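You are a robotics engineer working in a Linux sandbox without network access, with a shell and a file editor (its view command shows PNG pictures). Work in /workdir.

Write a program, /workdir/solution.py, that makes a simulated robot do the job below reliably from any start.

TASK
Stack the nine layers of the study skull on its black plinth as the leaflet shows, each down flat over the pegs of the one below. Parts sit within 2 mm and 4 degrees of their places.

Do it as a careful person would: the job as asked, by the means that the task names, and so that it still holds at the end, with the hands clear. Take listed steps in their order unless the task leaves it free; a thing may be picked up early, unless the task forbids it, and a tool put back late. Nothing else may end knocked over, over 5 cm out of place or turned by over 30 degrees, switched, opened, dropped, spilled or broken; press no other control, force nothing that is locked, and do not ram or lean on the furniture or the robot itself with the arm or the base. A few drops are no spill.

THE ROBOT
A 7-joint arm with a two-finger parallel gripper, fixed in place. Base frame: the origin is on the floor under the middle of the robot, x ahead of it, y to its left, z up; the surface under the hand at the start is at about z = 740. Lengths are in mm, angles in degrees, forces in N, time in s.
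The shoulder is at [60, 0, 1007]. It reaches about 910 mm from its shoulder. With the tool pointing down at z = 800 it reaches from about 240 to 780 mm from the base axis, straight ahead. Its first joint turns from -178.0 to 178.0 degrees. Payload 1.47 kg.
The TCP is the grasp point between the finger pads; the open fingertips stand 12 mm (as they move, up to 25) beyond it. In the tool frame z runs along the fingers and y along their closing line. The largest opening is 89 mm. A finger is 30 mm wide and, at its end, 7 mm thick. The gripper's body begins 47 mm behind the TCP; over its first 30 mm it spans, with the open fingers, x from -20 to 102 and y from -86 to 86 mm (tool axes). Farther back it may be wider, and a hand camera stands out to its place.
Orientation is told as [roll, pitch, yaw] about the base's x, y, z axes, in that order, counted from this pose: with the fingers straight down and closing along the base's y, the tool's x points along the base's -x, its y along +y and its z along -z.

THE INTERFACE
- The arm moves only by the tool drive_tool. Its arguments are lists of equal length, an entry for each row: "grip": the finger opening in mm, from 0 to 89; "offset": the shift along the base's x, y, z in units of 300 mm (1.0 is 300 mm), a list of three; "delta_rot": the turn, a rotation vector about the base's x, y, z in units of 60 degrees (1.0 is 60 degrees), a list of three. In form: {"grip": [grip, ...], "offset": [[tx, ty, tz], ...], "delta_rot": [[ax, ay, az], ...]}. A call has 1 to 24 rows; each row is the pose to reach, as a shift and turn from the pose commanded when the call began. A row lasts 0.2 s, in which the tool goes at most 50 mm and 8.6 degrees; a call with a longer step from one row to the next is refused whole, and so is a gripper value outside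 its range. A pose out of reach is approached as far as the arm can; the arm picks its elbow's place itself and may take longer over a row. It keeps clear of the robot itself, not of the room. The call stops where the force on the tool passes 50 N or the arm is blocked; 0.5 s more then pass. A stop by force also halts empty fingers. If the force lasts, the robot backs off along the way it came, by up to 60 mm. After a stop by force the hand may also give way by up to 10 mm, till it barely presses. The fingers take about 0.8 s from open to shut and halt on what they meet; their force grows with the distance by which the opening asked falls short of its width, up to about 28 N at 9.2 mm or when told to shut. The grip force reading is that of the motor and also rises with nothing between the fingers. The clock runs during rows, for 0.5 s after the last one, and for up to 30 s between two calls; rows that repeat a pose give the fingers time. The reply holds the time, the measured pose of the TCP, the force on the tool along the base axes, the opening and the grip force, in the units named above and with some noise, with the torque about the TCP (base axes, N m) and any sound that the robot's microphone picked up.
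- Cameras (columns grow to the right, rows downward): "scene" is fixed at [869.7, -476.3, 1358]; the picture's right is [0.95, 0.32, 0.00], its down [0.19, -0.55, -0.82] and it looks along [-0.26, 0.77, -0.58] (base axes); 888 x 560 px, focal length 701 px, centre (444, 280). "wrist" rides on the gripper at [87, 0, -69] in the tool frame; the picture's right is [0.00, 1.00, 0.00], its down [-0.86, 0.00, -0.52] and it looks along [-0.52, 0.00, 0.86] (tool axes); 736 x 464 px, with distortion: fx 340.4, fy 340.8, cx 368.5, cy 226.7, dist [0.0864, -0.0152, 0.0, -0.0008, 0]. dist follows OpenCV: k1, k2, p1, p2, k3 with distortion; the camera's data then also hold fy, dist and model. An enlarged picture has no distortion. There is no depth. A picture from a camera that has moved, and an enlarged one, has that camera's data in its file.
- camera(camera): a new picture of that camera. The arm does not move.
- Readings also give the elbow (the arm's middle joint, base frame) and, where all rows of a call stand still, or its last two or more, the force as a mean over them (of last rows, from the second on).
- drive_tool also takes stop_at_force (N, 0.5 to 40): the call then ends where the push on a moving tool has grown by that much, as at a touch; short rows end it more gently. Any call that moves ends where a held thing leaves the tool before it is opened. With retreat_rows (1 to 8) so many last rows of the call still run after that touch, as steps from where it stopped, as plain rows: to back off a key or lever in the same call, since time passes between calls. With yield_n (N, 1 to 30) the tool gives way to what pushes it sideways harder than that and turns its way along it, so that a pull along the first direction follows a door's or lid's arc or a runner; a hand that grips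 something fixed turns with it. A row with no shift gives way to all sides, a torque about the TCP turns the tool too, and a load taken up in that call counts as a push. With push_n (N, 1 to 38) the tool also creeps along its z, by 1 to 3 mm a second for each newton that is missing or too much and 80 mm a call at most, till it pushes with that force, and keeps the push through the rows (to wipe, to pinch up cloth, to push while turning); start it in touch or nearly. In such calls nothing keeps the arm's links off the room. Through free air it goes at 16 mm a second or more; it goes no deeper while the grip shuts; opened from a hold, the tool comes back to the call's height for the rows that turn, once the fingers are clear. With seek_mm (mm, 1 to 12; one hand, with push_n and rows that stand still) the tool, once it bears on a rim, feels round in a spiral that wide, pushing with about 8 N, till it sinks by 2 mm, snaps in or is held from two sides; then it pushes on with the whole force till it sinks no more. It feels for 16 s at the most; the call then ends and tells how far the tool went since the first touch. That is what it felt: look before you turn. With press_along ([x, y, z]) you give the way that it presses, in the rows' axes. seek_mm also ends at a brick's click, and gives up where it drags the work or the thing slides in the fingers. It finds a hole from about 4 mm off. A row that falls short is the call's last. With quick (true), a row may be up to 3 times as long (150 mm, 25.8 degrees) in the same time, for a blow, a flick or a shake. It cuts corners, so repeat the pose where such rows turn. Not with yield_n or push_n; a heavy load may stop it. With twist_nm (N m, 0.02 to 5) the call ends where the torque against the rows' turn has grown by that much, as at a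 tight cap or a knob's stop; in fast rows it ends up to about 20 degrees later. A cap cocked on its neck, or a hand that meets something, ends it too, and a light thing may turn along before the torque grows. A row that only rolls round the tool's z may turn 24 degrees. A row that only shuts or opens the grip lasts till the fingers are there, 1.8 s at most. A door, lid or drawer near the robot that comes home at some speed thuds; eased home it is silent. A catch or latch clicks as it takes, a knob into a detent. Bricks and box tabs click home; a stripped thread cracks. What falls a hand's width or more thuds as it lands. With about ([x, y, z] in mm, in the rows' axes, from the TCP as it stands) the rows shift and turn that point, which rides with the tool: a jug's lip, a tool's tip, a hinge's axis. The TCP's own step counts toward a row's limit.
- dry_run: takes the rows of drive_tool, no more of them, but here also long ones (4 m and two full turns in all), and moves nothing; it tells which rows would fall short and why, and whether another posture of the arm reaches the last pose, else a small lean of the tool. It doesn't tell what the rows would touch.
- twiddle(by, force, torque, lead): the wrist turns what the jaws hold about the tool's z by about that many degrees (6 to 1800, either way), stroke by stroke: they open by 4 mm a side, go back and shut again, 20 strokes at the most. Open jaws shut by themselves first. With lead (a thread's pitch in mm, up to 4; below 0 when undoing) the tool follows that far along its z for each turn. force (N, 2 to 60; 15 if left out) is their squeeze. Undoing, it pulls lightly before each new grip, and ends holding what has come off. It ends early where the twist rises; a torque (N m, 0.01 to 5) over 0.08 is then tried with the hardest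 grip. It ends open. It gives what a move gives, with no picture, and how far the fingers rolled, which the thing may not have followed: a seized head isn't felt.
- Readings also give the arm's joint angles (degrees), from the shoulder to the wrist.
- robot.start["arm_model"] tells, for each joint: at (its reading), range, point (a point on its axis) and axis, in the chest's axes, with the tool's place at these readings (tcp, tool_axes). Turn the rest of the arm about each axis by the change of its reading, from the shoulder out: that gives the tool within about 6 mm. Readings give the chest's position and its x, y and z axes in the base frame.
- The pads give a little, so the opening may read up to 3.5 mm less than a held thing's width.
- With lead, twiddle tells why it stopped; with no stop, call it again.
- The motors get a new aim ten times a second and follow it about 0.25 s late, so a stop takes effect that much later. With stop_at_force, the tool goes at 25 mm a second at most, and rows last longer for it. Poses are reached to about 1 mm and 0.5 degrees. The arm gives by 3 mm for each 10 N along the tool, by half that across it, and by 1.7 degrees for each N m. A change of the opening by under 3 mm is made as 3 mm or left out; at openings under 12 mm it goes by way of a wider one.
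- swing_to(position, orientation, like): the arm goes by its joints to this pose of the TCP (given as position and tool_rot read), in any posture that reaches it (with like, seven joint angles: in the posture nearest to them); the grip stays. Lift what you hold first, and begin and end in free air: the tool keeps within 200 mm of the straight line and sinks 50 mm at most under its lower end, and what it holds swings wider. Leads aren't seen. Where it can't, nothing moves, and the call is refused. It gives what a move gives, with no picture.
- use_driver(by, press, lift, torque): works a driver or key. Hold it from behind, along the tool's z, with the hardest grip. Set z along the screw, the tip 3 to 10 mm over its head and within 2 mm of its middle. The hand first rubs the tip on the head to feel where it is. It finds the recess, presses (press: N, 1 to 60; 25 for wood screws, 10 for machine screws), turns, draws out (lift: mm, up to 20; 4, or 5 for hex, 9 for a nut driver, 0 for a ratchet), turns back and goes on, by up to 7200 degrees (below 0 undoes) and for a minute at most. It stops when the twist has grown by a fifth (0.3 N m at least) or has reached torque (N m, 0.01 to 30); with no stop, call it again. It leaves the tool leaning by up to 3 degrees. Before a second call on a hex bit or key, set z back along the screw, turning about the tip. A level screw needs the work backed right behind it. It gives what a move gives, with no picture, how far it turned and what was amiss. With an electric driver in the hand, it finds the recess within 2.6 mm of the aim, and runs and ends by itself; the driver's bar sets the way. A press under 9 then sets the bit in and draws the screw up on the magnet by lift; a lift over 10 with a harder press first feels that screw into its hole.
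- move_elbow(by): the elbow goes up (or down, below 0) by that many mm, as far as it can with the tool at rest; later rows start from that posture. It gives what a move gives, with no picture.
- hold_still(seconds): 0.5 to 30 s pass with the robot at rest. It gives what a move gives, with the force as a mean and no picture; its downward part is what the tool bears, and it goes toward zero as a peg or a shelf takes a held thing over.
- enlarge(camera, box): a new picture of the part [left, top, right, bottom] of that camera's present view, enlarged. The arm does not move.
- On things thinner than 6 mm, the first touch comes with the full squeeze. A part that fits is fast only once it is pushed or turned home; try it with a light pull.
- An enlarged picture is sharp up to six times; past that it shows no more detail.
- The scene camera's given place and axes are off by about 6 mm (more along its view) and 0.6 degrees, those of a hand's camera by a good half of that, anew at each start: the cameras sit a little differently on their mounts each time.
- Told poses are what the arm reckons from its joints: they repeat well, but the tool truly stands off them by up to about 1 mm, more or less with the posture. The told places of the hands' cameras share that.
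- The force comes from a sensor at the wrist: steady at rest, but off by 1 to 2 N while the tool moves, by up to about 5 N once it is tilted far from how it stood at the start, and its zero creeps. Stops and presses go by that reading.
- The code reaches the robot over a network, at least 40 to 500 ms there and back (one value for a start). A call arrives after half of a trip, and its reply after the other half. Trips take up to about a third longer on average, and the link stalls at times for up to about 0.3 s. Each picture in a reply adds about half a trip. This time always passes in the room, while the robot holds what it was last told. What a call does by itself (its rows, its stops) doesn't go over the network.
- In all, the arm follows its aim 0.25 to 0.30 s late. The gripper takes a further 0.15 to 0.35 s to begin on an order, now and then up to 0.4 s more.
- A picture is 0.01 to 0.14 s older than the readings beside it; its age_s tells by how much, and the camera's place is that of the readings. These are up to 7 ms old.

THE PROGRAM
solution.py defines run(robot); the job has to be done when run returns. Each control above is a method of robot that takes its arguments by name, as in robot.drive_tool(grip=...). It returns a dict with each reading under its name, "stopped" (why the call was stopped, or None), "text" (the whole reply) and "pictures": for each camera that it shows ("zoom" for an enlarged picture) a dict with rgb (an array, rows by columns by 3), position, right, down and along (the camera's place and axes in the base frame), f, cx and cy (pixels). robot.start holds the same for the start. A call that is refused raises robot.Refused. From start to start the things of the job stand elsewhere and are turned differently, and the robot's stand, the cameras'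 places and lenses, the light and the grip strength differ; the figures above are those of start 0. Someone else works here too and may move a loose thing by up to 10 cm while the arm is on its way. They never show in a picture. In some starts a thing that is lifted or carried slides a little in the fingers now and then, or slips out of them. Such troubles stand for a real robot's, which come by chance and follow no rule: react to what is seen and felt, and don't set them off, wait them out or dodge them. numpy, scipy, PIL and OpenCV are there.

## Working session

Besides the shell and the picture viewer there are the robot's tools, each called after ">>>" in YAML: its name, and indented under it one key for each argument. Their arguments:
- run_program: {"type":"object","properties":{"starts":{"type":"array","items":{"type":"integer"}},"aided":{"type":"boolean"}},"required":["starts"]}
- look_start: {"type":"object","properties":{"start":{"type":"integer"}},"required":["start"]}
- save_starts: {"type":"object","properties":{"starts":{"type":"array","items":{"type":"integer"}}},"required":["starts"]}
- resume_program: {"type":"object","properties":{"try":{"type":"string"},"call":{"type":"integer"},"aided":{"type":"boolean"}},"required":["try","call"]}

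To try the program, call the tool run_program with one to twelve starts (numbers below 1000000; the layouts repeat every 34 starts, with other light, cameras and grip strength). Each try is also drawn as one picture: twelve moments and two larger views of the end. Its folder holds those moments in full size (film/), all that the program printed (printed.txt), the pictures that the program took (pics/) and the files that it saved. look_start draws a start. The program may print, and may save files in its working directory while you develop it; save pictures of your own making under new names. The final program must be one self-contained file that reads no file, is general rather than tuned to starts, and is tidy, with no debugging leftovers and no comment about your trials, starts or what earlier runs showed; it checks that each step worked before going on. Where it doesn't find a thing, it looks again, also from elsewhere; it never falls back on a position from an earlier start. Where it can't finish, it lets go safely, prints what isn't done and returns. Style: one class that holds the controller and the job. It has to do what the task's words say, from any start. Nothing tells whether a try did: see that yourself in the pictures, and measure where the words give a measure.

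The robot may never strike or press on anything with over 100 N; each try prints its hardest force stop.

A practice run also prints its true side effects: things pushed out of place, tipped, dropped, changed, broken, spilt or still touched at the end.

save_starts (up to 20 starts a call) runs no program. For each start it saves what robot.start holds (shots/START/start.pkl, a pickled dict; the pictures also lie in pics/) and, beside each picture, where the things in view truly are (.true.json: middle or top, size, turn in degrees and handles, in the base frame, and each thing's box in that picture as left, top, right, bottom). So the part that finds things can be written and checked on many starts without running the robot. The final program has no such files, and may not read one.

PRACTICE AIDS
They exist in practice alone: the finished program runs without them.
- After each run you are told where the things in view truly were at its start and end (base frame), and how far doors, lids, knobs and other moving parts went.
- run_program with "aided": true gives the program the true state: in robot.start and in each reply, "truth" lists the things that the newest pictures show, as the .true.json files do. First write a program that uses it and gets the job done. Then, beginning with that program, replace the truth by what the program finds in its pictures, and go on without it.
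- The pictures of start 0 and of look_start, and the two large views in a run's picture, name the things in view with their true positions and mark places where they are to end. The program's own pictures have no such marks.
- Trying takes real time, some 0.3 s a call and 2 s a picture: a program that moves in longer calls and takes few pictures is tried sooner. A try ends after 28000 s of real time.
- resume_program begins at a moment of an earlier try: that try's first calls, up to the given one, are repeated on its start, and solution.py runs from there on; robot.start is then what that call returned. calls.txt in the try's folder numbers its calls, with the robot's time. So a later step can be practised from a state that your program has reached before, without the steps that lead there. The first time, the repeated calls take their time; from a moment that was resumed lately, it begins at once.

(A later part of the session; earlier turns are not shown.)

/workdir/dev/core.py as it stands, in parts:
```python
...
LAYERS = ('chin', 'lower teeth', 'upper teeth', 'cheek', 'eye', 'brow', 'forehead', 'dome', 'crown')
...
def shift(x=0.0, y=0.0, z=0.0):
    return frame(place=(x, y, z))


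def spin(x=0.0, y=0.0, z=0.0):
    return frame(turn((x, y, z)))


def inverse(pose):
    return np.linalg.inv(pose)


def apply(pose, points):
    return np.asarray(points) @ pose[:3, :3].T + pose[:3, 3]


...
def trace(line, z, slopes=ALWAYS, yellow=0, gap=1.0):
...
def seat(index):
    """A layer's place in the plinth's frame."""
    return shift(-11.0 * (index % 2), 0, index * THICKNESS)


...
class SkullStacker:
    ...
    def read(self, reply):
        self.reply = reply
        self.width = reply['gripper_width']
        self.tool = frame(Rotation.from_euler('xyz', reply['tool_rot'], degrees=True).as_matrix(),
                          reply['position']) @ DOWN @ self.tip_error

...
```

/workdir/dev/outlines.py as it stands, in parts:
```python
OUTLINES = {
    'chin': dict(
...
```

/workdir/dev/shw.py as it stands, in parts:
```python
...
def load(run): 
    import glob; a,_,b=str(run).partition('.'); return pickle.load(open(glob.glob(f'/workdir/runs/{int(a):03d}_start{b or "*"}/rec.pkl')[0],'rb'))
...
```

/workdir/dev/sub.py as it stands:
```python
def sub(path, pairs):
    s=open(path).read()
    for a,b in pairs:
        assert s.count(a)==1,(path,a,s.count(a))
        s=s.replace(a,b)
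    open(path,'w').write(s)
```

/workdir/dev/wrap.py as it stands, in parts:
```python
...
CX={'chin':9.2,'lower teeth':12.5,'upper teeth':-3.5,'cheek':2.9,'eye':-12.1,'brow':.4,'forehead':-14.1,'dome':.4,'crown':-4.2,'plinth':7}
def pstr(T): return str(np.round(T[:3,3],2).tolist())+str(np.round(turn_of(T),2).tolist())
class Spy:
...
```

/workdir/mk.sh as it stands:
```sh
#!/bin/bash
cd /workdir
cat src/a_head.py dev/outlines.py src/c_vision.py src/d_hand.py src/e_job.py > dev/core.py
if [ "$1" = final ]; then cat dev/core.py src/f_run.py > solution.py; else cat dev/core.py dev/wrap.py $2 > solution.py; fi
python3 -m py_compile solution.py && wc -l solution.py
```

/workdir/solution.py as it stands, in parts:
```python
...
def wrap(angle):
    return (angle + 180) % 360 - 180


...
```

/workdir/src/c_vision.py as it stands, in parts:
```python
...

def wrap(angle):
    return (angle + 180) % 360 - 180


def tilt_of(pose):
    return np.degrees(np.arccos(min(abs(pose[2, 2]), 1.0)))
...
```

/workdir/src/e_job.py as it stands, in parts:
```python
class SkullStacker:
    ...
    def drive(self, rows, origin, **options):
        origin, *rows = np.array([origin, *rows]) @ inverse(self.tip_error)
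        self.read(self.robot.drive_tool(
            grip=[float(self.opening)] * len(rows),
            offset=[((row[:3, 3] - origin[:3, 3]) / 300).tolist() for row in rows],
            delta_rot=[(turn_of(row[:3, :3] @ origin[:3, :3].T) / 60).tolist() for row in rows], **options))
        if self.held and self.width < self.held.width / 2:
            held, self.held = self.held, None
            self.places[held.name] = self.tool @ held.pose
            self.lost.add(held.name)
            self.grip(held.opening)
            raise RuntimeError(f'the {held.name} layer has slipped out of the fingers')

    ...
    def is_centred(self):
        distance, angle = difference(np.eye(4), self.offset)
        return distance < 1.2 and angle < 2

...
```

```bash
cd /workdir && grep -h "left the" runs/027_*/trace.txt | cut -c1-330 | head -20; ls runs/027_start101; tail -5 runs/027_start101/printed.txt; cat > dev/t_bias.py <<'E'
import sys,glob,pickle,numpy as np
sys.path.insert(0,'dev')
from core import *
C=dict(zip(LAYERS,(8.5,11.5,-4.2,2.2,-11.7,0,-14,.2,-4.2)))
E=[]
for d in sorted(glob.glob('runs/02[57]_*')):
    try: rec=pickle.load(open(d+'/rec.pkl','rb'))
    except Exception as e: continue
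    T=rec[-1]['truth']; p=T['plinth']
    P=shift(*p['centre'][:2])@spin(z=p['yaw']-90)@shift(-7)
    e=[apply(inverse(P@seat(i)@shift(C[n])),T[n]['centre'])[:2] for i,n in enumerate(LAYERS)]
    E.append(e); print(d[5:],np.round(e,1).tolist())
E=np.array(E); print(E.mean(0).round(2).tolist()); print(E.std(0).round(2).tolist())
E
python3 dev/t_bias.py
```

```text
   . 76 drive 17 167.1 [647.8, -272.5, 844.1] [0.2, -0.2, -123.9] F [0.4, 0.6, -0.6] w 0.0 ff 22.9 q [-30, 42, 8, 77, -6, 61, -78] stopped in row 10: the held thing left the tool; the commanded pose is now the measured one stopped in row 10: the held thing left the tool; the commanded pose is now the measured one
   . 130 drive 11 274.6 [431.1, -144.7, 891.0] [-0.2, -0.1, 79.0] F [0.7, 0.6, -0.7] w 0.0 ff 23.0 q [-18, -8, -4, 139, 0, 49, 80] stopped in row 8: the held thing left the tool; the commanded pose is now the measured one stopped in row 8: the held thing left the tool; the commanded pose is now the measured one
   . 183 drive 7 375.9 [542.3, -162.4, 866.4] [0.0, -0.5, -100.7] F [0.4, -0.4, -0.6] w 0.0 ff 22.4 q [-48, 16, 31, 116, -12, 50, -89] stopped in row 6: the held thing left the tool; the commanded pose is now the measured one stopped in row 6: the held thing left the tool; the commanded pose is now the measured one
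   . 131 drive 6 259.8 [701.0, -53.8, 792.0] [0.1, -0.3, 29.4] F [-0.4, -0.1, -0.3] w 0.0 ff 22.9 q [10, 47, -21, 81, 19, 56, 135] stopped in row 6: the held thing left the tool; the commanded pose is now the measured one mean force: [-0.28, -0.07, -0.28] stopped in row 6: the held thing left the tool; the commanded pose is now 
   . 148 drive 7 295.9 [534.1, 189.7, 854.7] [-0.4, 0.3, -176.3] F [-0.3, 0.4, -0.3] w 0.0 ff 22.4 q [15, 15, 7, 117, -2, 47, 20] stopped in row 5: the held thing left the tool; the commanded pose is now the measured one stopped in row 5: the held thing left the tool; the commanded pose is now the measured one
   . 128 drive 13 263.7 [582.7, 405.5, 889.3] [-0.1, -0.2, -164.5] F [-0.1, -0.1, -0.2] w 0.0 ff 18.4 q [27, 44, 17, 68, -12, 70, 28] stopped in row 10: the held thing left the tool; the commanded pose is now the measured one heard: thud stopped in row 10: the held thing left the tool; the commanded pose is now the measured one
   . 44 drive 4 100.1 [454.9, -122.8, 788.2] [0.0, 0.0, 176.9] F [0.6, 0.3, 0.2] w 61.2 ff 0.2 q [-31, 9, 13, 141, -4, 31, -11] stopped in row 4: the held thing left the tool; the commanded pose is now the measured one mean force: [-0.09, 0.11, 0.4] stopped in row 4: the held thing left the tool; the commanded pose is now the me
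   . 77 drive 6 179.0 [603.7, -54.0, 792.6] [-0.3, 0.2, 126.8] F [-0.6, -0.4, -0.3] w 0.0 ff 22.7 q [-10, 28, 5, 110, -4, 42, 50] stopped in row 5: the held thing left the tool; the commanded pose is now the measured one stopped in row 5: the held thing left the tool; the commanded pose is now the measured one
   . 159 drive 22 351.7 [542.8, -95.2, 889.5] [-0.1, -0.3, 166.8] F [-0.3, -0.6, -1.0] w 0.0 ff 22.2 q [-11, 10, 0, 119, 0, 52, 2] stopped in row 19: the held thing left the tool; the commanded pose is now the measured one stopped in row 19: the held thing left the tool; the commanded pose is now the measured one
   . 188 drive 6 412.9 [384.5, -486.8, 790.7] [0.0, 0.0, -179.2] F [-0.1, -0.1, -0.5] w 0.0 ff 22.2 q [-45, 35, -13, 100, 10, 47, -64] stopped in row 6: the held thing left the tool; the commanded pose is now the measured one mean force: [-0.16, -0.17, -0.54] stopped in row 6: the held thing left the tool; the commanded pose is 
   . 220 drive 15 478.4 [582.3, 36.2, 851.9] [3.7, -0.7, 179.2] F [-0.3, -0.7, -1.2] w 0.0 ff 22.5 q [-9, 19, 16, 112, -11, 50, 14] stopped in row 7: the held thing left the tool; the commanded pose is now the measured one stopped in row 7: the held thing left the tool; the commanded pose is now the measured one
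   . 142 drive 22 327.4 [376.3, -362.9, 811.2] [0.0, 0.2, 19.6] F [0.2, -0.4, 0.0] w 0.0 ff 21.2 q [-18, 18, -32, 125, 15, 40, 101] stopped in row 6: the held thing left the tool; the commanded pose is now the measured one stopped in row 6: the held thing left the tool; the commanded pose is now the measured one
   . 196 drive 21 444.6 [482.8, 9.9, 927.6] [0.0, 0.0, -167.2] F [0.5, 0.0, -0.3] w 0.0 ff 22.6 q [-24, -7, 25, 130, 4, 56, -14] stopped in row 19: the held thing left the tool; the commanded pose is now the measured one heard: thud stopped in row 19: the held thing left the tool; the commanded pose is now the measured one
calls.txt
film
film.png
pics
printed.txt
rec.pkl
solution.py
trace.txt
tips 0.12
All nine layers are stacked.
END err [(0.7,0,1),(0.7,0,1),(0.3,0,0),(0.4,0,0),(0.5,0,0),(0.5,0,1),(0.6,0,1),(1.0,0,1),(2.0,0,1)]
real 429 calls 222 clock 432.2 offsets [[-0.2,-0.3],[-0.3,0.0],[-0.0,-0.3],[-0.3,0.1],[-0.1,0.4],[0.4,0.1],[-0.1,-1.0],[-0.1,-0.8],[0.6,0.9]]
025_start17 [[-0.7, 0.6], [0.1, 0.5], [-0.2, 0.8], [-0.0, 0.2], [-0.7, 0.2], [-0.0, -0.1], [-0.4, 1.3], [0.0, 1.3], [-0.2, 0.8]]
025_start18 [[-0.1, 0.0], [0.8, -0.2], [0.6, 0.3], [0.9, 0.2], [-0.4, 0.0], [0.3, 0.1], [0.5, -0.0], [0.1, 0.1], [0.6, 0.3]]
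025_start20 [[-0.1, -0.1], [0.1, -0.1], [-0.1, 1.0], [-0.5, 0.7], [0.3, 0.2], [0.2, -0.6], [0.4, -0.3], [0.8, 0.1], [1.2, -0.5]]
025_start23 [[-0.5, 0.1], [-0.7, 1.1], [0.0, 0.6], [0.5, 1.1], [0.5, 0.8], [0.9, -0.1], [0.8, 0.5], [0.7, -0.1], [1.2, -0.2]]
025_start25 [[-0.1, -0.1], [0.1, -0.0], [0.6, 0.4], [0.2, 0.2], [-0.5, -0.1], [-0.4, 0.5], [-1.0, 0.2], [-0.6, 0.5], [-0.1, 1.2]]
025_start28 [[-0.1, 0.3], [0.7, 0.2], [0.4, -0.1], [0.5, 0.4], [0.7, -0.2], [1.4, 0.1], [0.8, 0.0], [0.3, 0.6], [0.4, -0.1]]
025_start31 [[-0.5, 0.0], [-0.5, 0.0], [0.2, 0.0], [-0.2, 0.0], [-1.3, 0.0], [-1.0, 0.0], [-1.0, 0.0], [-0.2, 0.0], [-0.8, 0.0]]
025_start38 [[0.5, -0.1], [0.4, -0.6], [1.2, -0.3], [0.7, -0.9], [0.6, -0.7], [0.9, -0.8], [0.9, -0.6], [0.8, 0.2], [1.2, 0.7]]
025_start45 [[0.5, 1.0], [0.5, 0.1], [0.2, 1.2], [-0.2, 1.3], [-0.3, 0.3], [1.0, 0.3], [0.0, 0.4], [-0.2, 0.3], [0.2, 0.2]]
025_start50 [[0.6, -0.6], [0.2, -0.9], [-0.1, -0.4], [0.3, -0.5], [1.1, -1.3], [1.0, -0.6], [-0.2, -0.7], [0.2, -1.3], [-0.1, -0.4]]
027_start100 [[-0.5, 0.2], [0.4, -0.3], [0.0, -0.3], [-0.5, -0.4], [-0.7, -0.0], [-0.2, -0.8], [-0.4, -0.5], [-0.4, -0.8], [0.2, -1.3]]
027_start101 [[0.7, 0.1], [0.7, 0.3], [0.0, -0.3], [0.2, -0.4], [-0.5, -0.0], [0.1, -0.4], [0.4, 0.4], [0.3, 0.9], [1.3, 1.5]]
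027_start102 [[-0.1, 0.0], [-0.6, -0.2], [-0.1, -0.4], [-0.5, 0.1], [-0.4, 0.0], [0.3, 0.1], [-0.2, 0.7], [-0.6, 0.8], [-0.2, 1.0]]
027_start103 [[-0.7, -0.6], [-0.5, -0.9], [-0.2, 0.0], [0.2, -0.5], [-0.3, -1.6], [-0.4, -0.8], [-0.2, -1.2], [0.8, -0.7], [0.6, -0.6]]
027_start104 [[-0.5, -0.2], [-0.8, -0.5], [-0.2, -0.6], [-0.7, -0.6], [-0.7, 0.0], [-0.4, -0.2], [-0.4, 0.5], [0.3, -0.4], [1.0, 0.1]]
027_start105 [[0.5, 0.3], [0.2, 0.9], [-0.2, 1.0], [-0.7, 1.2], [-0.7, 0.6], [-0.4, 0.8], [-0.5, 1.3], [-0.6, 0.8], [-0.2, 1.0]]
027_start106 [[0.6, 0.9], [0.5, 0.4], [0.2, 0.8], [0.8, 0.0], [0.7, 0.3], [1.0, 0.2], [-0.0, 0.5], [0.8, 0.2], [0.2, -0.2]]
027_start107 [[-0.3, 0.7], [0.4, 0.6], [0.1, 0.9], [-0.7, 0.3], [0.0, -0.2], [0.5, 0.5], [0.4, 0.3], [0.3, 0.5], [1.0, 0.7]]
027_start108 [[-0.5, 0.1], [0.5, 0.7], [0.2, 0.4], [-0.2, 0.2], [-0.3, 0.0], [-0.1, 1.1], [-1.1, 0.8], [-1.2, 0.0], [-0.8, 0.4]]
027_start109 [[-0.5, 0.2], [0.2, 0.6], [0.8, 0.7], [0.3, 0.5], [0.3, -0.2], [0.5, 0.1], [0.4, 0.4], [0.1, 1.0], [0.8, 0.7]]
027_start110 [[0.4, -0.5], [0.2, -0.5], [0.8, -0.5], [0.3, -0.3], [0.0, -0.5], [0.3, -0.7], [0.4, -0.0], [0.3, 0.2], [1.0, 0.5]]
027_start111 [[0.5, 0.4], [0.4, -0.2], [0.0, -0.1], [0.3, 1.1], [0.3, 0.5], [0.5, 0.7], [0.4, 1.1], [0.3, 0.7], [-0.2, 0.8]]
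[[-0.04, 0.11], [0.16, 0.05], [0.19, 0.23], [0.05, 0.18], [-0.12, -0.09], [0.27, -0.03], [-0.01, 0.23], [0.1, 0.23], [0.38, 0.3]]
[[0.48, 0.41], [0.46, 0.54], [0.36, 0.56], [0.48, 0.61], [0.58, 0.55], [0.6, 0.54], [0.57, 0.62], [0.54, 0.62], [0.64, 0.67]]
```

```bash
cd /workdir && cat > dev/t_bias2.py <<'E'
import sys,glob,pickle,re,numpy as np
sys.path.insert(0,'dev')
from core import *
C=dict(zip(LAYERS,(8.5,11.5,-4.2,2.2,-11.7,0,-14,.2,-4.2)))
E=[];M=[];N=0;R=0
for d in sorted(glob.glob('runs/02[0-7]_*')+glob.glob('runs/01[5-9]_*')):
    try:
        if 'All nine' not in open(d+'/printed.txt').read(): continue
        rec=pickle.load(open(d+'/rec.pkl','rb'))
        T=rec[-1]['truth']; p=T['plinth']
    except Exception as e: continue
    tr=open(d+'/trace.txt').read(); m={}
    for n,x,y in re.findall(r'SEATED (.*?) True \[(.*?), (.*?),',tr): m[n]=(float(x),float(y))
    if len(m)<9: continue
    N+=tr.count('NUDGE'); R+=1
    P=shift(*p['centre'][:2])@spin(z=p['yaw']-90)@shift(-7)
    e=[apply(inverse(P@seat(i)@shift(C[n])),T[n]['centre'])[:2] for i,n in enumerate(LAYERS)]
    if np.abs(e).max()>4: print('skip',d); continue
    E.append(e); M.append([m[n] for n in LAYERS])
E=np.array(E);M=np.array(M); print(len(E),'nudges/run',N/R)
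for nm,A in (('true',E),('meas',M),('resid',E-M)):
    print(nm,A.mean(0).round(2).tolist()); print('   sd',A.std(0).round(2).tolist())
print(np.sort(np.linalg.norm(E,axis=2).max(1)).round(1))
print(np.sort(np.linalg.norm(M,axis=2).max(1)).round(1))
E
python3 dev/t_bias2.py
```

```text
skip runs/019_start12
39 nudges/run 0.425
true [[-0.04, 0.07], [0.1, 0.03], [0.04, 0.14], [-0.03, 0.2], [-0.27, -0.18], [0.15, -0.18], [-0.05, 0.19], [0.03, 0.13], [0.37, 0.25]]
   sd [[0.46, 0.37], [0.51, 0.5], [0.57, 0.53], [0.73, 0.63], [0.79, 0.62], [0.87, 0.71], [0.88, 0.74], [0.9, 0.68], [1.04, 0.76]]
meas [[-0.28, -0.03], [-0.23, 0.07], [-0.16, 0.08], [0.07, -0.03], [-0.04, 0.08], [-0.04, -0.04], [-0.22, 0.04], [-0.15, -0.1], [-0.04, 0.11]]
   sd [[0.35, 0.27], [0.42, 0.35], [0.55, 0.43], [0.63, 0.4], [0.65, 0.35], [0.67, 0.51], [0.83, 0.56], [0.94, 0.54], [0.96, 0.51]]
resid [[0.24, 0.1], [0.32, -0.05], [0.2, 0.06], [-0.1, 0.22], [-0.23, -0.25], [0.19, -0.14], [0.17, 0.15], [0.18, 0.23], [0.41, 0.14]]
   sd [[0.6, 0.4], [0.58, 0.57], [0.71, 0.52], [0.77, 0.68], [0.81, 0.57], [0.89, 0.69], [0.7, 0.77], [0.7, 0.7], [0.71, 0.55]]
[0.9 0.9 1.  1.  1.  1.  1.1 1.1 1.1 1.1 1.1 1.2 1.2 1.2 1.2 1.3 1.3 1.3
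 1.3 1.3 1.3 1.4 1.4 1.4 1.4 1.5 1.5 1.6 1.7 1.7 1.7 1.9 2.  2.  2.1 2.2
 2.5 3.3 3.8]
[0.6 0.7 0.7 0.7 0.8 0.8 0.8 0.8 0.9 0.9 0.9 0.9 0.9 0.9 1.  1.  1.  1.
 1.  1.  1.  1.  1.  1.1 1.1 1.1 1.1 1.1 1.1 1.1 1.1 1.2 1.5 1.6 1.7 1.8
 2.  3.1 3.3]
```

```bash
cd /workdir && rm -rf src_v6 && cp -r src src_v6 && cp dev/outlines.py src_v6/outlines.py && python3 - <<'E'
import sys,textwrap
sys.path.insert(0,'dev')
from sub import sub
sub('src/e_job.py',[("        if self.held and self.width < self.held.width / 2:\n","        if self.held and (self.width < self.held.width / 2 or 'left the tool' in str(self.reply['stopped'])):\n"),
("return distance < 1.2 and angle < 2","return distance < 1.05 and angle < 2")])
ns={}; exec(open('dev/outlines.py').read(),ns); O=ns['OUTLINES']
out=['OUTLINES = {']
for i,(n,d) in enumerate(O.items()):
    out.append(f"    '{n}': dict(")
    for j,(k,t) in enumerate(d.items()):
        end=',' if j<len(d)-1 else ('),' if i<len(O)-1 else ')}')
        out+=textwrap.wrap(f'{k}="""'+' '.join(t.split())+'"""'+end,120,initial_indent=' '*8,subsequent_indent=' '*12,break_on_hyphens=False,break_long_words=False)
print(open('dev/outlines.py').read()[-300:])
open('dev/outlines.py','w').write('\n'.join(out)+'\n')
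ns={}; exec(open('dev/outlines.py').read(),ns)
assert {n:{k:t.split() for k,t in d.items()} for n,d in O.items()}=={n:{k:t.split() for k,t in d.items()} for n,d in ns['OUTLINES'].items()}
E
./mk.sh final; awk '{ if (length($0) > 120) print FILENAME": "FNR": "length($0) }' solution.py
python3 - <<'E'
import ast,re
s=open('/workdir/solution.py').read(); t=ast.parse(s)
names=[n.name for n in ast.walk(t) if isinstance(n,(ast.FunctionDef,ast.ClassDef))]+[x.id for n in t.body if isinstance(n,ast.Assign) for x in n.targets]
for n in names:
    if len(re.findall(r'\b'+n+r'\b',s))<2: print('unused',n)
E
python3 -m pyflakes solution.py 2>&1 | head; grep -n "#" solution.py
```

```text
 -387,-44 -377,-78 -366,-105 -351,-131 -322,-167 -284,-199 -245,-219 -225,-227 -202,-226 -187,-243
            -114,-274 -64,-285 10,-292 61,-285 96,-274 135,-256 183,-224 218,-183 249,-126 269,-75 274,-33 273,40
            263,93 239,151 223,177 195,212 142,255 99,277 78,283 27,291 -27,293"""),
}

1216 solution.py
unused wrap
unused __init__
python3.13: No module named pyflakes
30:# Outlines in tenths of a mm, with the material on their left: 'top' on the upper face, 'foot' on the
31:# underside, 'brim' where the upper face meets a sloping side. All but dome and crown are mirrored in y.
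101:# ---- Geometry
176:# ---- Edge models. A row holds a point (x, y, z), the normal (x, y) toward the darker side, the range of
177:# the sight line's slope along that normal in which the edge shows, and 1 where it is yellow, not bright.
267:# ---- Pictures
416:# ---- The hand
422:# Where the fingers may take a layer: its width there, the best x, the ends of the slots beside its bar, and
423:# how low the tips go.
522:    # ---- Moving
669:    # ---- Seeing
866:    # ---- Picking
1002:    # ---- Stacking
1142:    # ---- The job
```

```bash
cd /workdir && python3 - <<'E'
import sys
sys.path.insert(0,'dev')
from sub import sub
sub('src/c_vision.py',[("def wrap(angle):\n    return (angle + 180) % 360 - 180\n\n\n","")])
sub('dev/wrap.py',[("def pstr(T)","def wrap(a): return (a+180)%360-180\ndef pstr(T)")])
E
./mk.sh final; sed -n 28,40p solution.py | cut -c1-130; sed -n 94,104p solution.py; tail -8 solution.py
```

```text
1212 solution.py
UPRIGHT = (5, 0.02, 0.02, 3)

# Outlines in tenths of a mm, with the material on their left: 'top' on the upper face, 'foot' on the
# underside, 'brim' where the upper face meets a sloping side. All but dome and crown are mirrored in y.
OUTLINES = {
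    'chin': dict(
        top="""487,275 437,303 389,319 162,356 131,359 117,352 111,343 113,329 124,316 143,305 147,300 144,295 107,283
            82,267 53,236 16,179 2,170 -9,167 -29,177 -66,217 -99,243 -136,265 -162,275 -204,288 -250,295 -295,294
            -344,288 -396,271 -442,248 -476,223 -510,190 -541,152 -566,108 -584,54 -590,7"""),
    'lower teeth': dict(
        top="""775,3 778,24 773,51; 767,77 747,121 732,145 704,177 688,190; 665,204 653,211 630,204 617,216 599,221
            567,210 443,211 415,215 402,227 397,239 395,279 410,307 426,319; 430,344 400,353 158,383 128,382 112,370
            110,349 115,333 131,324 156,321 331,318 343,315 350,307 351,294 345,266 337,260 329,262 286,292 255,301
    'crown': dict(
        foot="""-28,292 -77,284 -153,260 -174,245 -196,243 -222,224 -241,220 -288,193 -330,157 -371,100 -384,66 -390,26
            -387,-44 -377,-78 -366,-105 -351,-131 -322,-167 -284,-199 -245,-219 -225,-227 -202,-226 -187,-243 -114,-274
            -64,-285 10,-292 61,-285 96,-274 135,-256 183,-224 218,-183 249,-126 269,-75 274,-33 273,40 263,93 239,151
            223,177 195,212 142,255 99,277 78,283 27,291 -27,293""")}


# ---- Geometry

def turn(vector):
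    return cv2.Rodrigues(np.radians(np.asarray(vector, float)))[0]
        if self.stacked < len(LAYERS):
            print('Giving up. Not stacked: ' + ', '.join(LAYERS[self.stacked:]) + '.')
        else:
            print('All nine layers are stacked.')


def run(robot):
    SkullStacker(robot).work()
```

>>> run_program:
  starts: [214,215,216,217,218,219,220,221,222,223,224,225]

```text
start 214: the program ran to its end; ended at 456 s after 221 calls; force stops 0; side effects: none; picture: runs/028_start214/film.png
truly, at the start (base frame, mm): skull plinth middle [576.0, -91.0, 751.0], turned 117.0 degrees; chin layer middle [396.0, -264.0, 757.0], turned -93.0 degrees; lower teeth layer middle [625.0, 78.0, 757.0], turned -89.0 degrees; upper teeth layer middle [565.0, -408.0, 757.0], turned 60.0 degrees; cheek layer middle [572.0, -273.0, 757.0], turned -93.0 degrees; eye layer middle [387.0, 84.0, 757.0], turned 68.0 degrees; brow layer middle [392.0, -405.0, 757.0], turned -83.0 degrees; forehead layer middle [594.0, 246.0, 757.0], turned 103.0 degrees; dome layer middle [351.0, 288.0, 754.0], turned -8.0 degrees; crown layer middle [475.0, 257.0, 762.0], turned -93.0 degrees; skull board middle [480.0, 150.0, 744.0], turned -90.0 degrees; yellow t-shirt middle [582.0, 484.0, 775.0], its own corners (two of the hem, then the upper outer ends) [[557.0, 544.0, 741.0], [604.0, 493.0, 741.0], [570.0, 381.0, 742.0], [542.0, 460.0, 741.0]], the middle of its top edge [561.0, 469.0, 817.0], 17% lying open
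truly, at the end (base frame, mm): skull plinth middle [576.0, -91.0, 751.0], turned 117.0 degrees; chin layer middle [577.0, -90.0, 765.0], turned 117.0 degrees; lower teeth layer middle [570.0, -93.0, 776.0], turned 117.0 degrees; upper teeth layer middle [566.0, -95.0, 787.0], turned 117.0 degrees; cheek layer middle [562.0, -98.0, 799.0], turned 117.0 degrees; eye layer middle [560.0, -99.0, 810.0], turned 117.0 degrees; brow layer middle [560.0, -99.0, 821.0], turned 117.0 degrees; forehead layer middle [557.0, -100.0, 832.0], turned 117.0 degrees; dome layer middle [560.0, -99.0, 842.0], turned 118.0 degrees; crown layer middle [567.0, -96.0, 860.0], turned 118.0 degrees; skull leaflet middle [828.0, -106.0, 873.0], turned -84.0 degrees; layer board middle [481.0, -328.0, 744.0], turned -93.0 degrees; skull board middle [480.0, 150.0, 744.0], turned -90.0 degrees
All nine layers are stacked.

start 215: the program ran to its end; ended at 535 s after 241 calls; force stops 0; side effects: none; picture: runs/028_start215/film.png
truly, at the start (base frame, mm): skull plinth middle [446.0, -168.0, 751.0], turned -89.0 degrees; chin layer middle [365.0, -377.0, 757.0], turned -88.0 degrees; lower teeth layer middle [581.0, 5.0, 757.0], turned 89.0 degrees; upper teeth layer middle [542.0, -511.0, 757.0], turned -49.0 degrees; cheek layer middle [541.0, -373.0, 757.0], turned -88.0 degrees; eye layer middle [369.0, -19.0, 757.0], turned 43.0 degrees; brow layer middle [334.0, -492.0, 757.0], turned 85.0 degrees; forehead layer middle [550.0, 193.0, 754.0], turned -115.0 degrees; dome layer middle [308.0, 109.0, 756.0], turned -90.0 degrees; crown layer middle [359.0, 210.0, 754.0], turned -135.0 degrees; layer board middle [454.0, -434.0, 744.0], turned -88.0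 degrees; skull leaflet middle [794.0, -199.0, 873.0], turned -93.0 degrees; skull board middle [430.0, 50.0, 744.0], turned -90.0 degrees
truly, at the end (base frame, mm): skull plinth middle [446.0, -168.0, 751.0], turned -89.0 degrees; chin layer middle [444.0, -168.0, 765.0], turned -90.0 degrees; lower teeth layer middle [452.0, -168.0, 776.0], turned -90.0 degrees; upper teeth layer middle [456.0, -168.0, 787.0], turned -90.0 degrees; cheek layer middle [461.0, -168.0, 799.0], turned -89.0 degrees; eye layer middle [464.0, -167.0, 810.0], turned -89.0 degrees; brow layer middle [463.0, -167.0, 821.0], turned -89.0 degrees; forehead layer middle [466.0, -167.0, 832.0], turned -89.0 degrees; dome layer middle [463.0, -168.0, 842.0], turned -89.0 degrees; crown layer middle [456.0, -168.0, 860.0], turned -89.0 degrees; skull board middle [430.0, 50.0, 744.0], turned -90.0 degrees; skull leaflet middle [794.0, -199.0, 873.0], turned -93.0 degrees; layer board middle [454.0, -434.0, 744.0], turned -88.0 degrees
All nine layers are stacked.

start 216: the program ran to its end; ended at 1096 s after 477 calls; force stops 0; side effects: none; picture: runs/028_start216/film.png
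truly, at the start (base frame, mm): skull plinth middle [361.0, -228.0, 751.0], turned -86.0 degrees; chin layer middle [379.0, -405.0, 757.0], turned -92.0 degrees; lower teeth layer middle [558.0, -84.0, 757.0], turned -31.0 degrees; upper teeth layer middle [584.0, -544.0, 757.0], turned 179.0 degrees; cheek layer middle [555.0, -411.0, 757.0], turned -92.0 degrees; eye layer middle [418.0, -24.0, 757.0], turned -5.0 degrees; brow layer middle [371.0, -523.0, 757.0], turned -92.0 degrees; forehead layer middle [606.0, 130.0, 754.0], turned -93.0 degrees; dome layer middle [308.0, 59.0, 756.0], turned -90.0 degrees; crown layer middle [415.0, 164.0, 754.0], turned -71.0 degrees; layer board middle [465.0, -467.0, 744.0], turned -92.0 degrees
truly, at the end (base frame, mm): skull plinth middle [362.0, -230.0, 751.0], turned -85.0 degrees; chin layer middle [361.0, -230.0, 765.0], turned -87.0 degrees; lower teeth layer middle [369.0, -229.0, 776.0], turned -88.0 degrees; upper teeth layer middle [374.0, -229.0, 787.0], turned -89.0 degrees; cheek layer middle [379.0, -229.0, 799.0], turned -90.0 degrees; eye layer middle [382.0, -229.0, 810.0], turned -91.0 degrees; brow layer middle [380.0, -229.0, 821.0], turned -92.0 degrees; forehead layer middle [383.0, -229.0, 832.0], turned -93.0 degrees; dome layer middle [380.0, -229.0, 842.0], turned -94.0 degrees; crown layer middle [373.0, -229.0, 860.0], turned -95.0 degrees; skull board middle [430.0, 0.0, 744.0], turned -90.0 degrees; layer board middle [465.0, -467.0, 744.0], turned -92.0 degrees
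Trouble: not found: crown.
Trouble: not found: crown.
Trouble: not found: crown.
Trouble: not found: crown.
Trouble: the crown layer has slipped out of the fingers.
All nine layers are stacked.

start 217: the program ran to its end; ended at 616 s after 248 calls; force stops 0; side effects: none; picture: runs/028_start217/film.png
truly, at the start (base frame, mm): skull plinth middle [511.0, 245.0, 751.0], turned 155.0 degrees; chin layer middle [619.0, 109.0, 757.0], turned -50.0 degrees; lower teeth layer middle [466.0, 474.0, 757.0], turned -45.0 degrees; upper teeth layer middle [826.0, 130.0, 757.0], turned -50.0 degrees; cheek layer middle [753.0, 223.0, 757.0], turned -50.0 degrees; eye layer middle [331.0, 329.0, 757.0], turned -10.0 degrees; brow layer middle [697.0, -3.0, 757.0], turned 8.0 degrees; forehead layer middle [415.0, 628.0, 757.0], turned -82.0 degrees; dome layer middle [191.0, 442.0, 756.0], turned -86.0 degrees; crown layer middle [254.0, 541.0, 759.0], turned -18.0 degrees; skull board middle [364.0, 454.0, 744.0], turned -45.0 degrees
truly, at the end (base frame, mm): skull plinth middle [511.0, 245.0, 751.0], turned 155.0 degrees; chin layer middle [512.0, 246.0, 765.0], turned 155.0 degrees; lower teeth layer middle [508.0, 239.0, 776.0], turned 155.0 degrees; upper teeth layer middle [507.0, 235.0, 787.0], turned 155.0 degrees; cheek layer middle [504.0, 230.0, 799.0], turned 155.0 degrees; eye layer middle [504.0, 228.0, 810.0], turned 155.0 degrees; brow layer middle [504.0, 228.0, 821.0], turned 155.0 degrees; forehead layer middle [503.0, 226.0, 832.0], turned 155.0 degrees; dome layer middle [504.0, 229.0, 842.0], turned 155.0 degrees; crown layer middle [507.0, 235.0, 860.0], turned 156.0 degrees; layer board middle [724.0, 121.0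, 744.0], turned -50.0 degrees; skull board middle [364.0, 454.0, 744.0], turned -45.0 degrees; skull leaflet middle [783.0, 518.0, 873.0], turned -48.0 degrees
Trouble: the cheek layer has slipped out of the fingers.
Trouble: the brow layer has slipped out of the fingers.
All nine layers are stacked.

start 218: the program ran to its end; ended at 415 s after 220 calls; force stops 0; side effects: none; picture: runs/028_start218/film.png
truly, at the start (base frame, mm): skull plinth middle [505.0, -185.0, 751.0], turned -90.0 degrees; chin layer middle [392.0, -361.0, 757.0], turned -90.0 degrees; lower teeth layer middle [627.0, -26.0, 757.0], turned -145.0 degrees; upper teeth layer middle [564.0, -479.0, 757.0], turned -90.0 degrees; cheek layer middle [604.0, -346.0, 757.0], turned 8.0 degrees; eye layer middle [428.0, -31.0, 757.0], turned -89.0 degrees; brow layer middle [383.0, -484.0, 757.0], turned 17.0 degrees; forehead layer middle [714.0, 217.0, 749.0], turned 179.0 degrees; dome layer middle [432.0, 186.0, 753.0], turned -74.0 degrees; crown layer middle [379.0, 80.0, 762.0], turned 31.0 degrees; layer board middle [480.0, -420.0, 744.0], turned -90.0 degrees
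truly, at the end (base frame, mm): skull plinth middle [505.0, -185.0, 751.0], turned -90.0 degrees; chin layer middle [503.0, -185.0, 765.0], turned -90.0 degrees; lower teeth layer middle [511.0, -185.0, 776.0], turned -90.0 degrees; upper teeth layer middle [516.0, -185.0, 787.0], turned -90.0 degrees; cheek layer middle [521.0, -185.0, 799.0], turned -90.0 degrees; eye layer middle [524.0, -185.0, 810.0], turned -90.0 degrees; brow layer middle [523.0, -185.0, 821.0], turned -90.0 degrees; forehead layer middle [526.0, -185.0, 832.0], turned -90.0 degrees; dome layer middle [524.0, -185.0, 842.0], turned -90.0 degrees; crown layer middle [517.0, -185.0, 860.0], turned -89.0 degrees; skull leaflet middle [822.0, -138.0, 873.0], turned -91.0 degrees; skull board middle [489.0, 43.0, 744.0], turned -86.0 degrees; layer board middle [480.0, -420.0, 744.0], turned -90.0 degrees
Trouble: the dome layer has slipped out of the fingers.
All nine layers are stacked.

start 219: the program ran to its end; ended at 558 s after 273 calls; force stops 0; side effects: none; picture: runs/028_start219/film.png
truly, at the start (base frame, mm): skull plinth middle [483.0, 351.0, 751.0], turned 133.0 degrees; chin layer middle [590.0, 139.0, 757.0], turned -43.0 degrees; lower teeth layer middle [437.0, 516.0, 757.0], turned -42.0 degrees; upper teeth layer middle [837.0, 178.0, 757.0], turned 155.0 degrees; cheek layer middle [710.0, 268.0, 757.0], turned -43.0 degrees; eye layer middle [156.0, 522.0, 753.0], turned -40.0 degrees; brow layer middle [673.0, 56.0, 757.0], turned -43.0 degrees; forehead layer middle [383.0, 628.0, 757.0], turned 142.0 degrees; dome layer middle [342.0, 409.0, 756.0], turned -131.0 degrees; crown layer middle [258.0, 481.0, 762.0], turned 143.0 degrees
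truly, at the end (base frame, mm): skull plinth middle [483.0, 352.0, 751.0], turned 133.0 degrees; chin layer middle [484.0, 352.0, 765.0], turned 133.0 degrees; lower teeth layer middle [478.0, 347.0, 776.0], turned 134.0 degrees; upper teeth layer middle [475.0, 343.0, 787.0], turned 134.0 degrees; cheek layer middle [471.0, 340.0, 799.0], turned 134.0 degrees; eye layer middle [470.0, 337.0, 810.0], turned 134.0 degrees; brow layer middle [470.0, 338.0, 821.0], turned 135.0 degrees; forehead layer middle [468.0, 335.0, 832.0], turned 135.0 degrees; dome layer middle [471.0, 338.0, 842.0], turned 135.0 degrees; crown layer middle [475.0, 343.0, 860.0], turned 135.0 degrees; skull board middle [336.0, 491.0, 744.0], turned -42.0 degrees; skull leaflet middle [727.0, 593.0, 873.0], turned -36.0 degrees; layer board middle [693.0, 163.0, 744.0], turned -43.0 degrees
Trouble: the brow layer has slipped out of the fingers.
All nine layers are stacked.

start 220: the program ran to its end; ended at 635 s after 316 calls; force stops 0; side effects: none; picture: runs/028_start220/film.png
truly, at the start (base frame, mm): skull plinth middle [583.0, 328.0, 751.0], turned -137.0 degrees; chin layer middle [576.0, 62.0, 757.0], turned -49.0 degrees; lower teeth layer middle [475.0, 459.0, 757.0], turned 118.0 degrees; upper teeth layer middle [783.0, 85.0, 757.0], turned -49.0 degrees; cheek layer middle [709.0, 177.0, 757.0], turned -49.0 degrees; eye layer middle [356.0, 210.0, 754.0], turned -61.0 degrees; brow layer middle [658.0, -56.0, 757.0], turned -20.0 degrees; forehead layer middle [361.0, 577.0, 757.0], turned 159.0 degrees; dome layer middle [238.0, 491.0, 755.0], turned -177.0 degrees; crown layer middle [394.0, 352.0, 762.0], turned -27.0 degrees; layer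 board middle [681.0, 75.0, 744.0], turned -49.0 degrees; skull board middle [339.0, 410.0, 744.0], turned -45.0 degrees
truly, at the end (base frame, mm): skull plinth middle [584.0, 328.0, 751.0], turned -137.0 degrees; chin layer middle [582.0, 330.0, 765.0], turned -137.0 degrees; lower teeth layer middle [588.0, 324.0, 776.0], turned -137.0 degrees; upper teeth layer middle [591.0, 320.0, 787.0], turned -137.0 degrees; cheek layer middle [594.0, 316.0, 799.0], turned -137.0 degrees; eye layer middle [597.0, 314.0, 810.0], turned -137.0 degrees; brow layer middle [596.0, 315.0, 821.0], turned -137.0 degrees; forehead layer middle [598.0, 313.0, 832.0], turned -137.0 degrees; dome layer middle [596.0, 315.0, 842.0], turned -136.0 degrees; crown layer middle [591.0, 320.0, 860.0], turned -136.0 degrees; skull leaflet middle [711.0, 537.0, 873.0], turned -37.0 degrees; layer board middle [681.0, 75.0, 744.0], turned -49.0 degrees; skull board middle [339.0, 410.0, 744.0], turned -45.0 degrees
Trouble: the lower teeth layer has slipped out of the fingers.
Trouble: the forehead layer has slipped out of the fingers.
Trouble: the forehead layer has slipped out of the fingers.
All nine layers are stacked.

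start 221: the program ran to its end; ended at 4099 s after 1653 calls; force stops 0; side effects: none; picture: runs/028_start221/film.png
truly, at the start (base frame, mm): skull plinth middle [436.0, 242.0, 751.0], turned 56.0 degrees; chin layer middle [541.0, 94.0, 757.0], turned -44.0 degrees; lower teeth layer middle [389.0, 497.0, 757.0], turned -39.0 degrees; upper teeth layer middle [771.0, 152.0, 757.0], turned -55.0 degrees; cheek layer middle [663.0, 221.0, 757.0], turned -44.0 degrees; eye layer middle [279.0, 362.0, 757.0], turned -39.0 degrees; brow layer middle [627.0, -31.0, 757.0], turned 126.0 degrees; forehead layer middle [340.0, 643.0, 757.0], turned -32.0 degrees; dome layer middle [166.0, 409.0, 756.0], turned -39.0 degrees; crown layer middle [181.0, 551.0, 759.0], turned 119.0 degrees; layer board middle [644.0, 116.0, 744.0], turned -44.0 degrees
truly, at the end (base frame, mm): skull plinth middle [436.0, 242.0, 751.0], turned 56.0 degrees; chin layer middle [437.0, 241.0, 765.0], turned 56.0 degrees; lower teeth layer middle [431.0, 246.0, 776.0], turned 56.0 degrees; upper teeth layer middle [427.0, 249.0, 787.0], turned 56.0 degrees; cheek layer middle [423.0, 252.0, 799.0], turned 56.0 degrees; eye layer middle [420.0, 254.0, 810.0], turned 56.0 degrees; brow layer middle [421.0, 254.0, 821.0], turned 56.0 degrees; forehead layer middle [419.0, 256.0, 832.0], turned 56.0 degrees; dome layer middle [487.0, 518.0, 750.0], turned 17.0 degrees; crown layer middle [181.0, 551.0, 759.0], turned 119.0 degrees
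Trouble: the fingers did not get hold of the upper teeth layer.
Trouble: the dome layer hangs on the fingers.
Trouble: the hand could not be brought to the dome layer.
Trouble: the hand could not be brought to the dome layer.
Trouble: the hand could not be brought to the dome layer.
Trouble: the hand could not be brought to the dome layer.
Trouble: the hand could not be brought to the dome layer.
Trouble: the hand could not be brought to the dome layer.
Trouble: the hand could not be brought to the dome layer.
Trouble: the hand could not be brought to the dome layer.
Trouble: the hand could not be brought to the dome layer.
Giving up. Not stacked: dome, crown.

start 222: the program ran to its end; ended at 447 s after 231 calls; force stops 0; side effects: none; picture: runs/028_start222/film.png
truly, at the start (base frame, mm): skull plinth middle [401.0, 495.0, 751.0], turned -47.0 degrees; chin layer middle [471.0, 298.0, 757.0], turned -47.0 degrees; lower teeth layer middle [301.0, 641.0, 757.0], turned -45.0 degrees; upper teeth layer middle [710.0, 334.0, 757.0], turned -131.0 degrees; cheek layer middle [600.0, 419.0, 757.0], turned -47.0 degrees; eye layer middle [199.0, 521.0, 757.0], turned 81.0 degrees; brow layer middle [583.0, 229.0, 757.0], turned 41.0 degrees; forehead layer middle [237.0, 744.0, 757.0], turned -45.0 degrees; dome layer middle [8.0, 647.0, 752.0], turned -25.0 degrees; crown layer middle [88.0, 743.0, 754.0], turned -142.0 degrees; skull board middle [198.0, 622.0, 744.0], turned -45.0 degrees
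truly, at the end (base frame, mm): skull plinth middle [401.0, 495.0, 751.0], turned -47.0 degrees; chin layer middle [400.0, 494.0, 765.0], turned -47.0 degrees; lower teeth layer middle [405.0, 499.0, 776.0], turned -47.0 degrees; upper teeth layer middle [408.0, 502.0, 787.0], turned -47.0 degrees; cheek layer middle [412.0, 506.0, 799.0], turned -47.0 degrees; eye layer middle [414.0, 508.0, 810.0], turned -47.0 degrees; brow layer middle [414.0, 507.0, 821.0], turned -47.0 degrees; forehead layer middle [416.0, 509.0, 832.0], turned -46.0 degrees; dome layer middle [414.0, 507.0, 842.0], turned -47.0 degrees; crown layer middle [409.0, 503.0, 860.0], turned -47.0 degrees; skull leaflet middle [582.0, 740.0, 873.0], turned -45.0 degrees; skull board middle [198.0, 622.0, 744.0], turned -45.0 degrees; layer board middle [576.0, 316.0, 744.0], turned -47.0 degrees
All nine layers are stacked.

start 223: the program ran to its end; ended at 461 s after 236 calls; force stops 0; side effects: none; picture: runs/028_start223/film.png
truly, at the start (base frame, mm): skull plinth middle [626.0, 287.0, 751.0], turned -65.0 degrees; chin layer middle [638.0, 57.0, 757.0], turned -45.0 degrees; lower teeth layer middle [524.0, 448.0, 757.0], turned -30.0 degrees; upper teeth layer middle [877.0, 82.0, 757.0], turned 163.0 degrees; cheek layer middle [763.0, 182.0, 757.0], turned -45.0 degrees; eye layer middle [393.0, 276.0, 757.0], turned 131.0 degrees; brow layer middle [744.0, -33.0, 757.0], turned -150.0 degrees; forehead layer middle [505.0, 592.0, 754.0], turned -46.0 degrees; dome layer middle [268.0, 377.0, 756.0], turned 98.0 degrees; crown layer middle [329.0, 499.0, 762.0], turned -69.0 degrees; skull board middle [397.0, 410.0, 744.0], turned -47.0 degrees
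truly, at the end (base frame, mm): skull plinth middle [626.0, 287.0, 751.0], turned -65.0 degrees; chin layer middle [625.0, 286.0, 765.0], turned -65.0 degrees; lower teeth layer middle [631.0, 290.0, 776.0], turned -65.0 degrees; upper teeth layer middle [636.0, 292.0, 787.0], turned -65.0 degrees; cheek layer middle [640.0, 294.0, 799.0], turned -65.0 degrees; eye layer middle [643.0, 295.0, 810.0], turned -65.0 degrees; brow layer middle [642.0, 294.0, 821.0], turned -65.0 degrees; forehead layer middle [645.0, 295.0, 832.0], turned -65.0 degrees; dome layer middle [642.0, 294.0, 842.0], turned -65.0 degrees; crown layer middle [636.0, 291.0, 860.0], turned -64.0 degrees; skull leaflet middle [842.0, 413.0, 873.0], turned -43.0 degrees; layer board middle [742.0, 78.0, 744.0], turned -45.0 degrees; skull board middle [397.0, 410.0, 744.0], turned -47.0 degrees
All nine layers are stacked.

start 224: the program ran to its end; ended at 515 s after 237 calls; force stops 0; side effects: none; picture: runs/028_start224/film.png
truly, at the start (base frame, mm): skull plinth middle [538.0, 255.0, 751.0], turned -40.0 degrees; chin layer middle [580.0, 50.0, 757.0], turned -46.0 degrees; lower teeth layer middle [442.0, 429.0, 757.0], turned -45.0 degrees; upper teeth layer middle [849.0, 124.0, 757.0], turned 149.0 degrees; cheek layer middle [707.0, 172.0, 757.0], turned -46.0 degrees; eye layer middle [333.0, 315.0, 757.0], turned 20.0 degrees; brow layer middle [659.0, -38.0, 757.0], turned -46.0 degrees; forehead layer middle [339.0, 585.0, 756.0], turned -126.0 degrees; dome layer middle [201.0, 396.0, 756.0], turned -140.0 degrees; crown layer middle [243.0, 507.0, 759.0], turned 87.0 degrees; layer board middle [685.0, 68.0, 744.0], turned -46.0 degrees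; skull board middle [339.0, 410.0, 744.0], turned -45.0 degrees
truly, at the end (base frame, mm): skull plinth middle [538.0, 255.0, 751.0], turned -40.0 degrees; chin layer middle [537.0, 254.0, 765.0], turned -40.0 degrees; lower teeth layer middle [542.0, 260.0, 776.0], turned -40.0 degrees; upper teeth layer middle [545.0, 264.0, 787.0], turned -40.0 degrees; cheek layer middle [549.0, 267.0, 799.0], turned -40.0 degrees; eye layer middle [550.0, 269.0, 810.0], turned -40.0 degrees; brow layer middle [550.0, 269.0, 821.0], turned -40.0 degrees; forehead layer middle [552.0, 271.0, 832.0], turned -40.0 degrees; dome layer middle [549.0, 269.0, 842.0], turned -40.0 degrees; crown layer middle [544.0, 263.0, 860.0], turned -40.0 degrees; skull leaflet middle [697.0, 505.0, 873.0], turned -49.0 degrees; layer board middle [685.0, 68.0, 744.0], turned -46.0 degrees; skull board middle [339.0, 410.0, 744.0], turned -45.0 degrees
All nine layers are stacked.

start 225: the program ran to its end; ended at 641 s after 312 calls; force stops 0; side effects: none; picture: runs/028_start225/film.png
truly, at the start (base frame, mm): skull plinth middle [593.0, 344.0, 751.0], turned 134.0 degrees; chin layer middle [611.0, 91.0, 757.0], turned -42.0 degrees; lower teeth layer middle [494.0, 485.0, 757.0], turned -64.0 degrees; upper teeth layer middle [867.0, 163.0, 757.0], turned 176.0 degrees; cheek layer middle [729.0, 221.0, 757.0], turned -42.0 degrees; eye layer middle [365.0, 338.0, 757.0], turned -49.0 degrees; brow layer middle [743.0, 47.0, 757.0], turned 48.0 degrees; forehead layer middle [424.0, 610.0, 757.0], turned 76.0 degrees; dome layer middle [262.0, 404.0, 756.0], turned -49.0 degrees; crown layer middle [238.0, 532.0, 754.0], turned -133.0 degrees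; skull board middle [392.0, 440.0, 744.0], turned -49.0 degrees
truly, at the end (base frame, mm): skull plinth middle [592.0, 344.0, 751.0], turned 134.0 degrees; chin layer middle [594.0, 345.0, 765.0], turned 134.0 degrees; lower teeth layer middle [589.0, 339.0, 776.0], turned 134.0 degrees; upper teeth layer middle [585.0, 336.0, 787.0], turned 134.0 degrees; cheek layer middle [581.0, 333.0, 799.0], turned 134.0 degrees; eye layer middle [580.0, 330.0, 810.0], turned 135.0 degrees; brow layer middle [580.0, 331.0, 821.0], turned 135.0 degrees; forehead layer middle [578.0, 329.0, 832.0], turned 135.0 degrees; dome layer middle [580.0, 332.0, 842.0], turned 135.0 degrees; crown layer middle [585.0, 336.0, 860.0], turned 135.0 degrees; skull leaflet middle [817.0, 511.0, 873.0], turned -49.0 degrees; skull board middle [392.0, 440.0, 744.0], turned -49.0 degrees; layer board middle [714.0, 116.0, 744.0], turned -42.0 degrees
Trouble: the chin layer has slipped out of the fingers.
Trouble: the upper teeth layer has slipped out of the fingers.
Trouble: the fingers did not get hold of the eye layer.
Trouble: the eye layer has slipped out of the fingers.
Trouble: the brow layer has slipped out of the fingers.
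Trouble: the forehead layer has slipped out of the fingers.
Trouble: the dome layer has slipped out of the fingers.
All nine layers are stacked.
```

View /workdir/runs/028_start216/film.png

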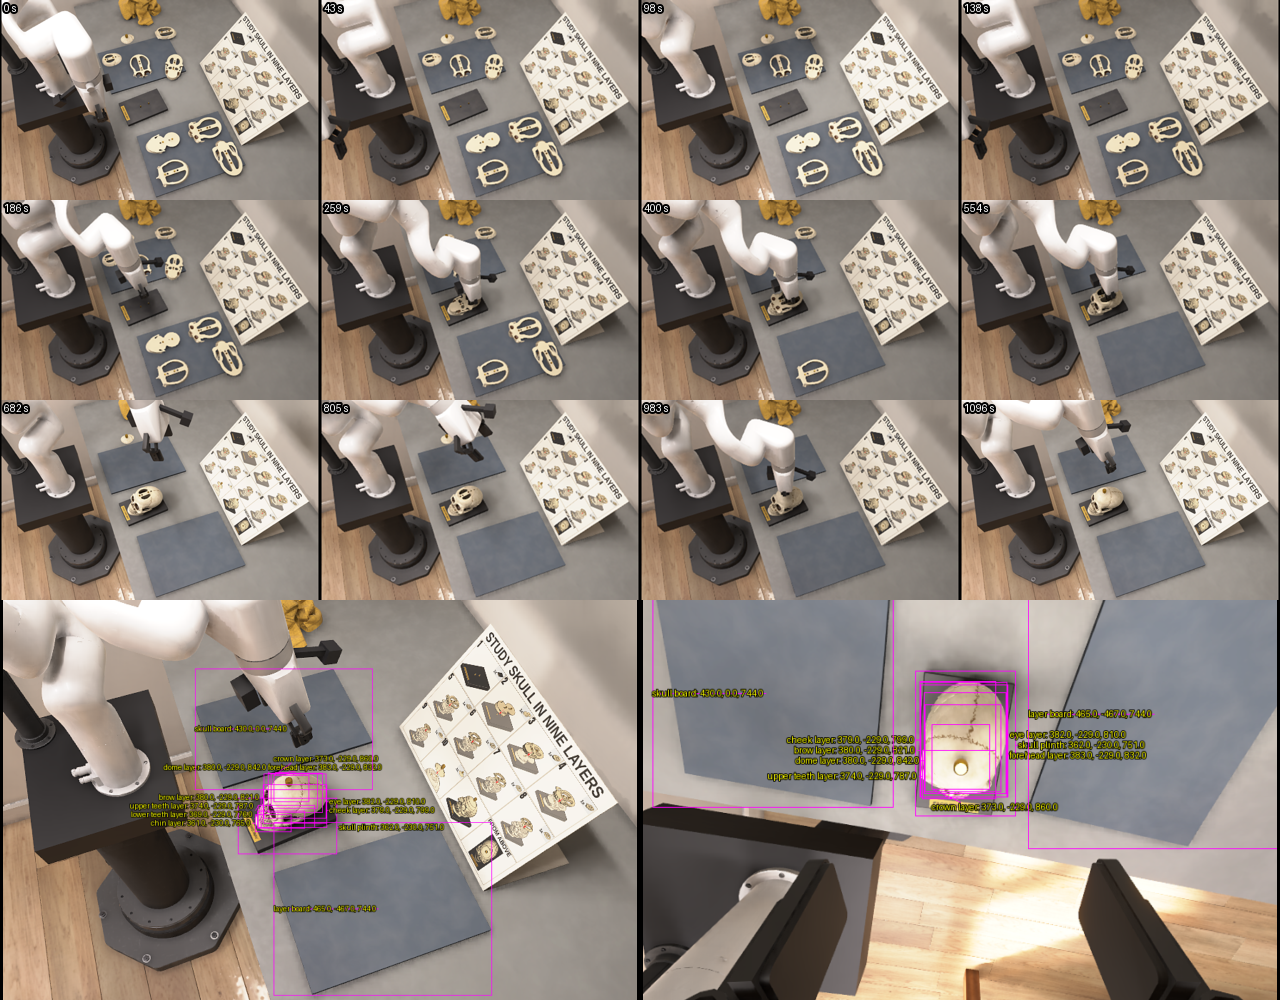

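```bash
cd /workdir && cp solution.py final_v1.py; ls runs/028_start216 runs/028_start216/pics | head -30; head -30 runs/028_start216/calls.txt | cut -c1-200; ls runs/028_start221/pics | wc -l
```

```text
runs/028_start216:
calls.txt
film
film.png
pics
printed.txt
solution.py

runs/028_start216/pics:
000_scene.json
000_scene.png
000_wrist.json
000_wrist.png
005_zoom.json
005_zoom.png
008_zoom.json
008_zoom.png
011_zoom.json
011_zoom.png
013_zoom.json
013_zoom.png
016_zoom.json
016_zoom.png
019_zoom.json
019_zoom.png
023_zoom.json
023_zoom.png
027_zoom.json
027_zoom.png
030_zoom.json
1 2.1 s drive_tool
2 7.2 s drive_tool
3 9.1 s drive_tool
4 9.3 s enlarge
5 13.2 s drive_tool
6 13.5 s enlarge
7 18.7 s drive_tool
8 18.9 s enlarge
9 21.4 s drive_tool
10 21.6 s enlarge
11 28.1 s drive_tool
12 28.3 s enlarge
13 35.1 s drive_tool
14 35.2 s enlarge
15 42.9 s drive_tool
16 44.5 s drive_tool
17 44.6 s enlarge
18 50.7 s drive_tool
19 53.2 s drive_tool
20 53.4 s enlarge
21 59.2 s drive_tool
22 59.4 s enlarge
23 60.3 s camera
24 63.1 s drive_tool
25 64.4 s drive_tool
26 66.7 s drive_tool
27 66.9 s enlarge
28 69.3 s drive_tool
29 69.5 s enlarge
30 75.7 s drive_tool
1252
```

```bash
cd /workdir && ./mk.sh && cat tr.sh
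```

```text
1284 solution.py
#!/bin/bash
# tr.sh RUN_start : trace without the plain calls
grep -v "^   \." /workdir/runs/$1/trace.txt | cut -c1-${2:-170}
```

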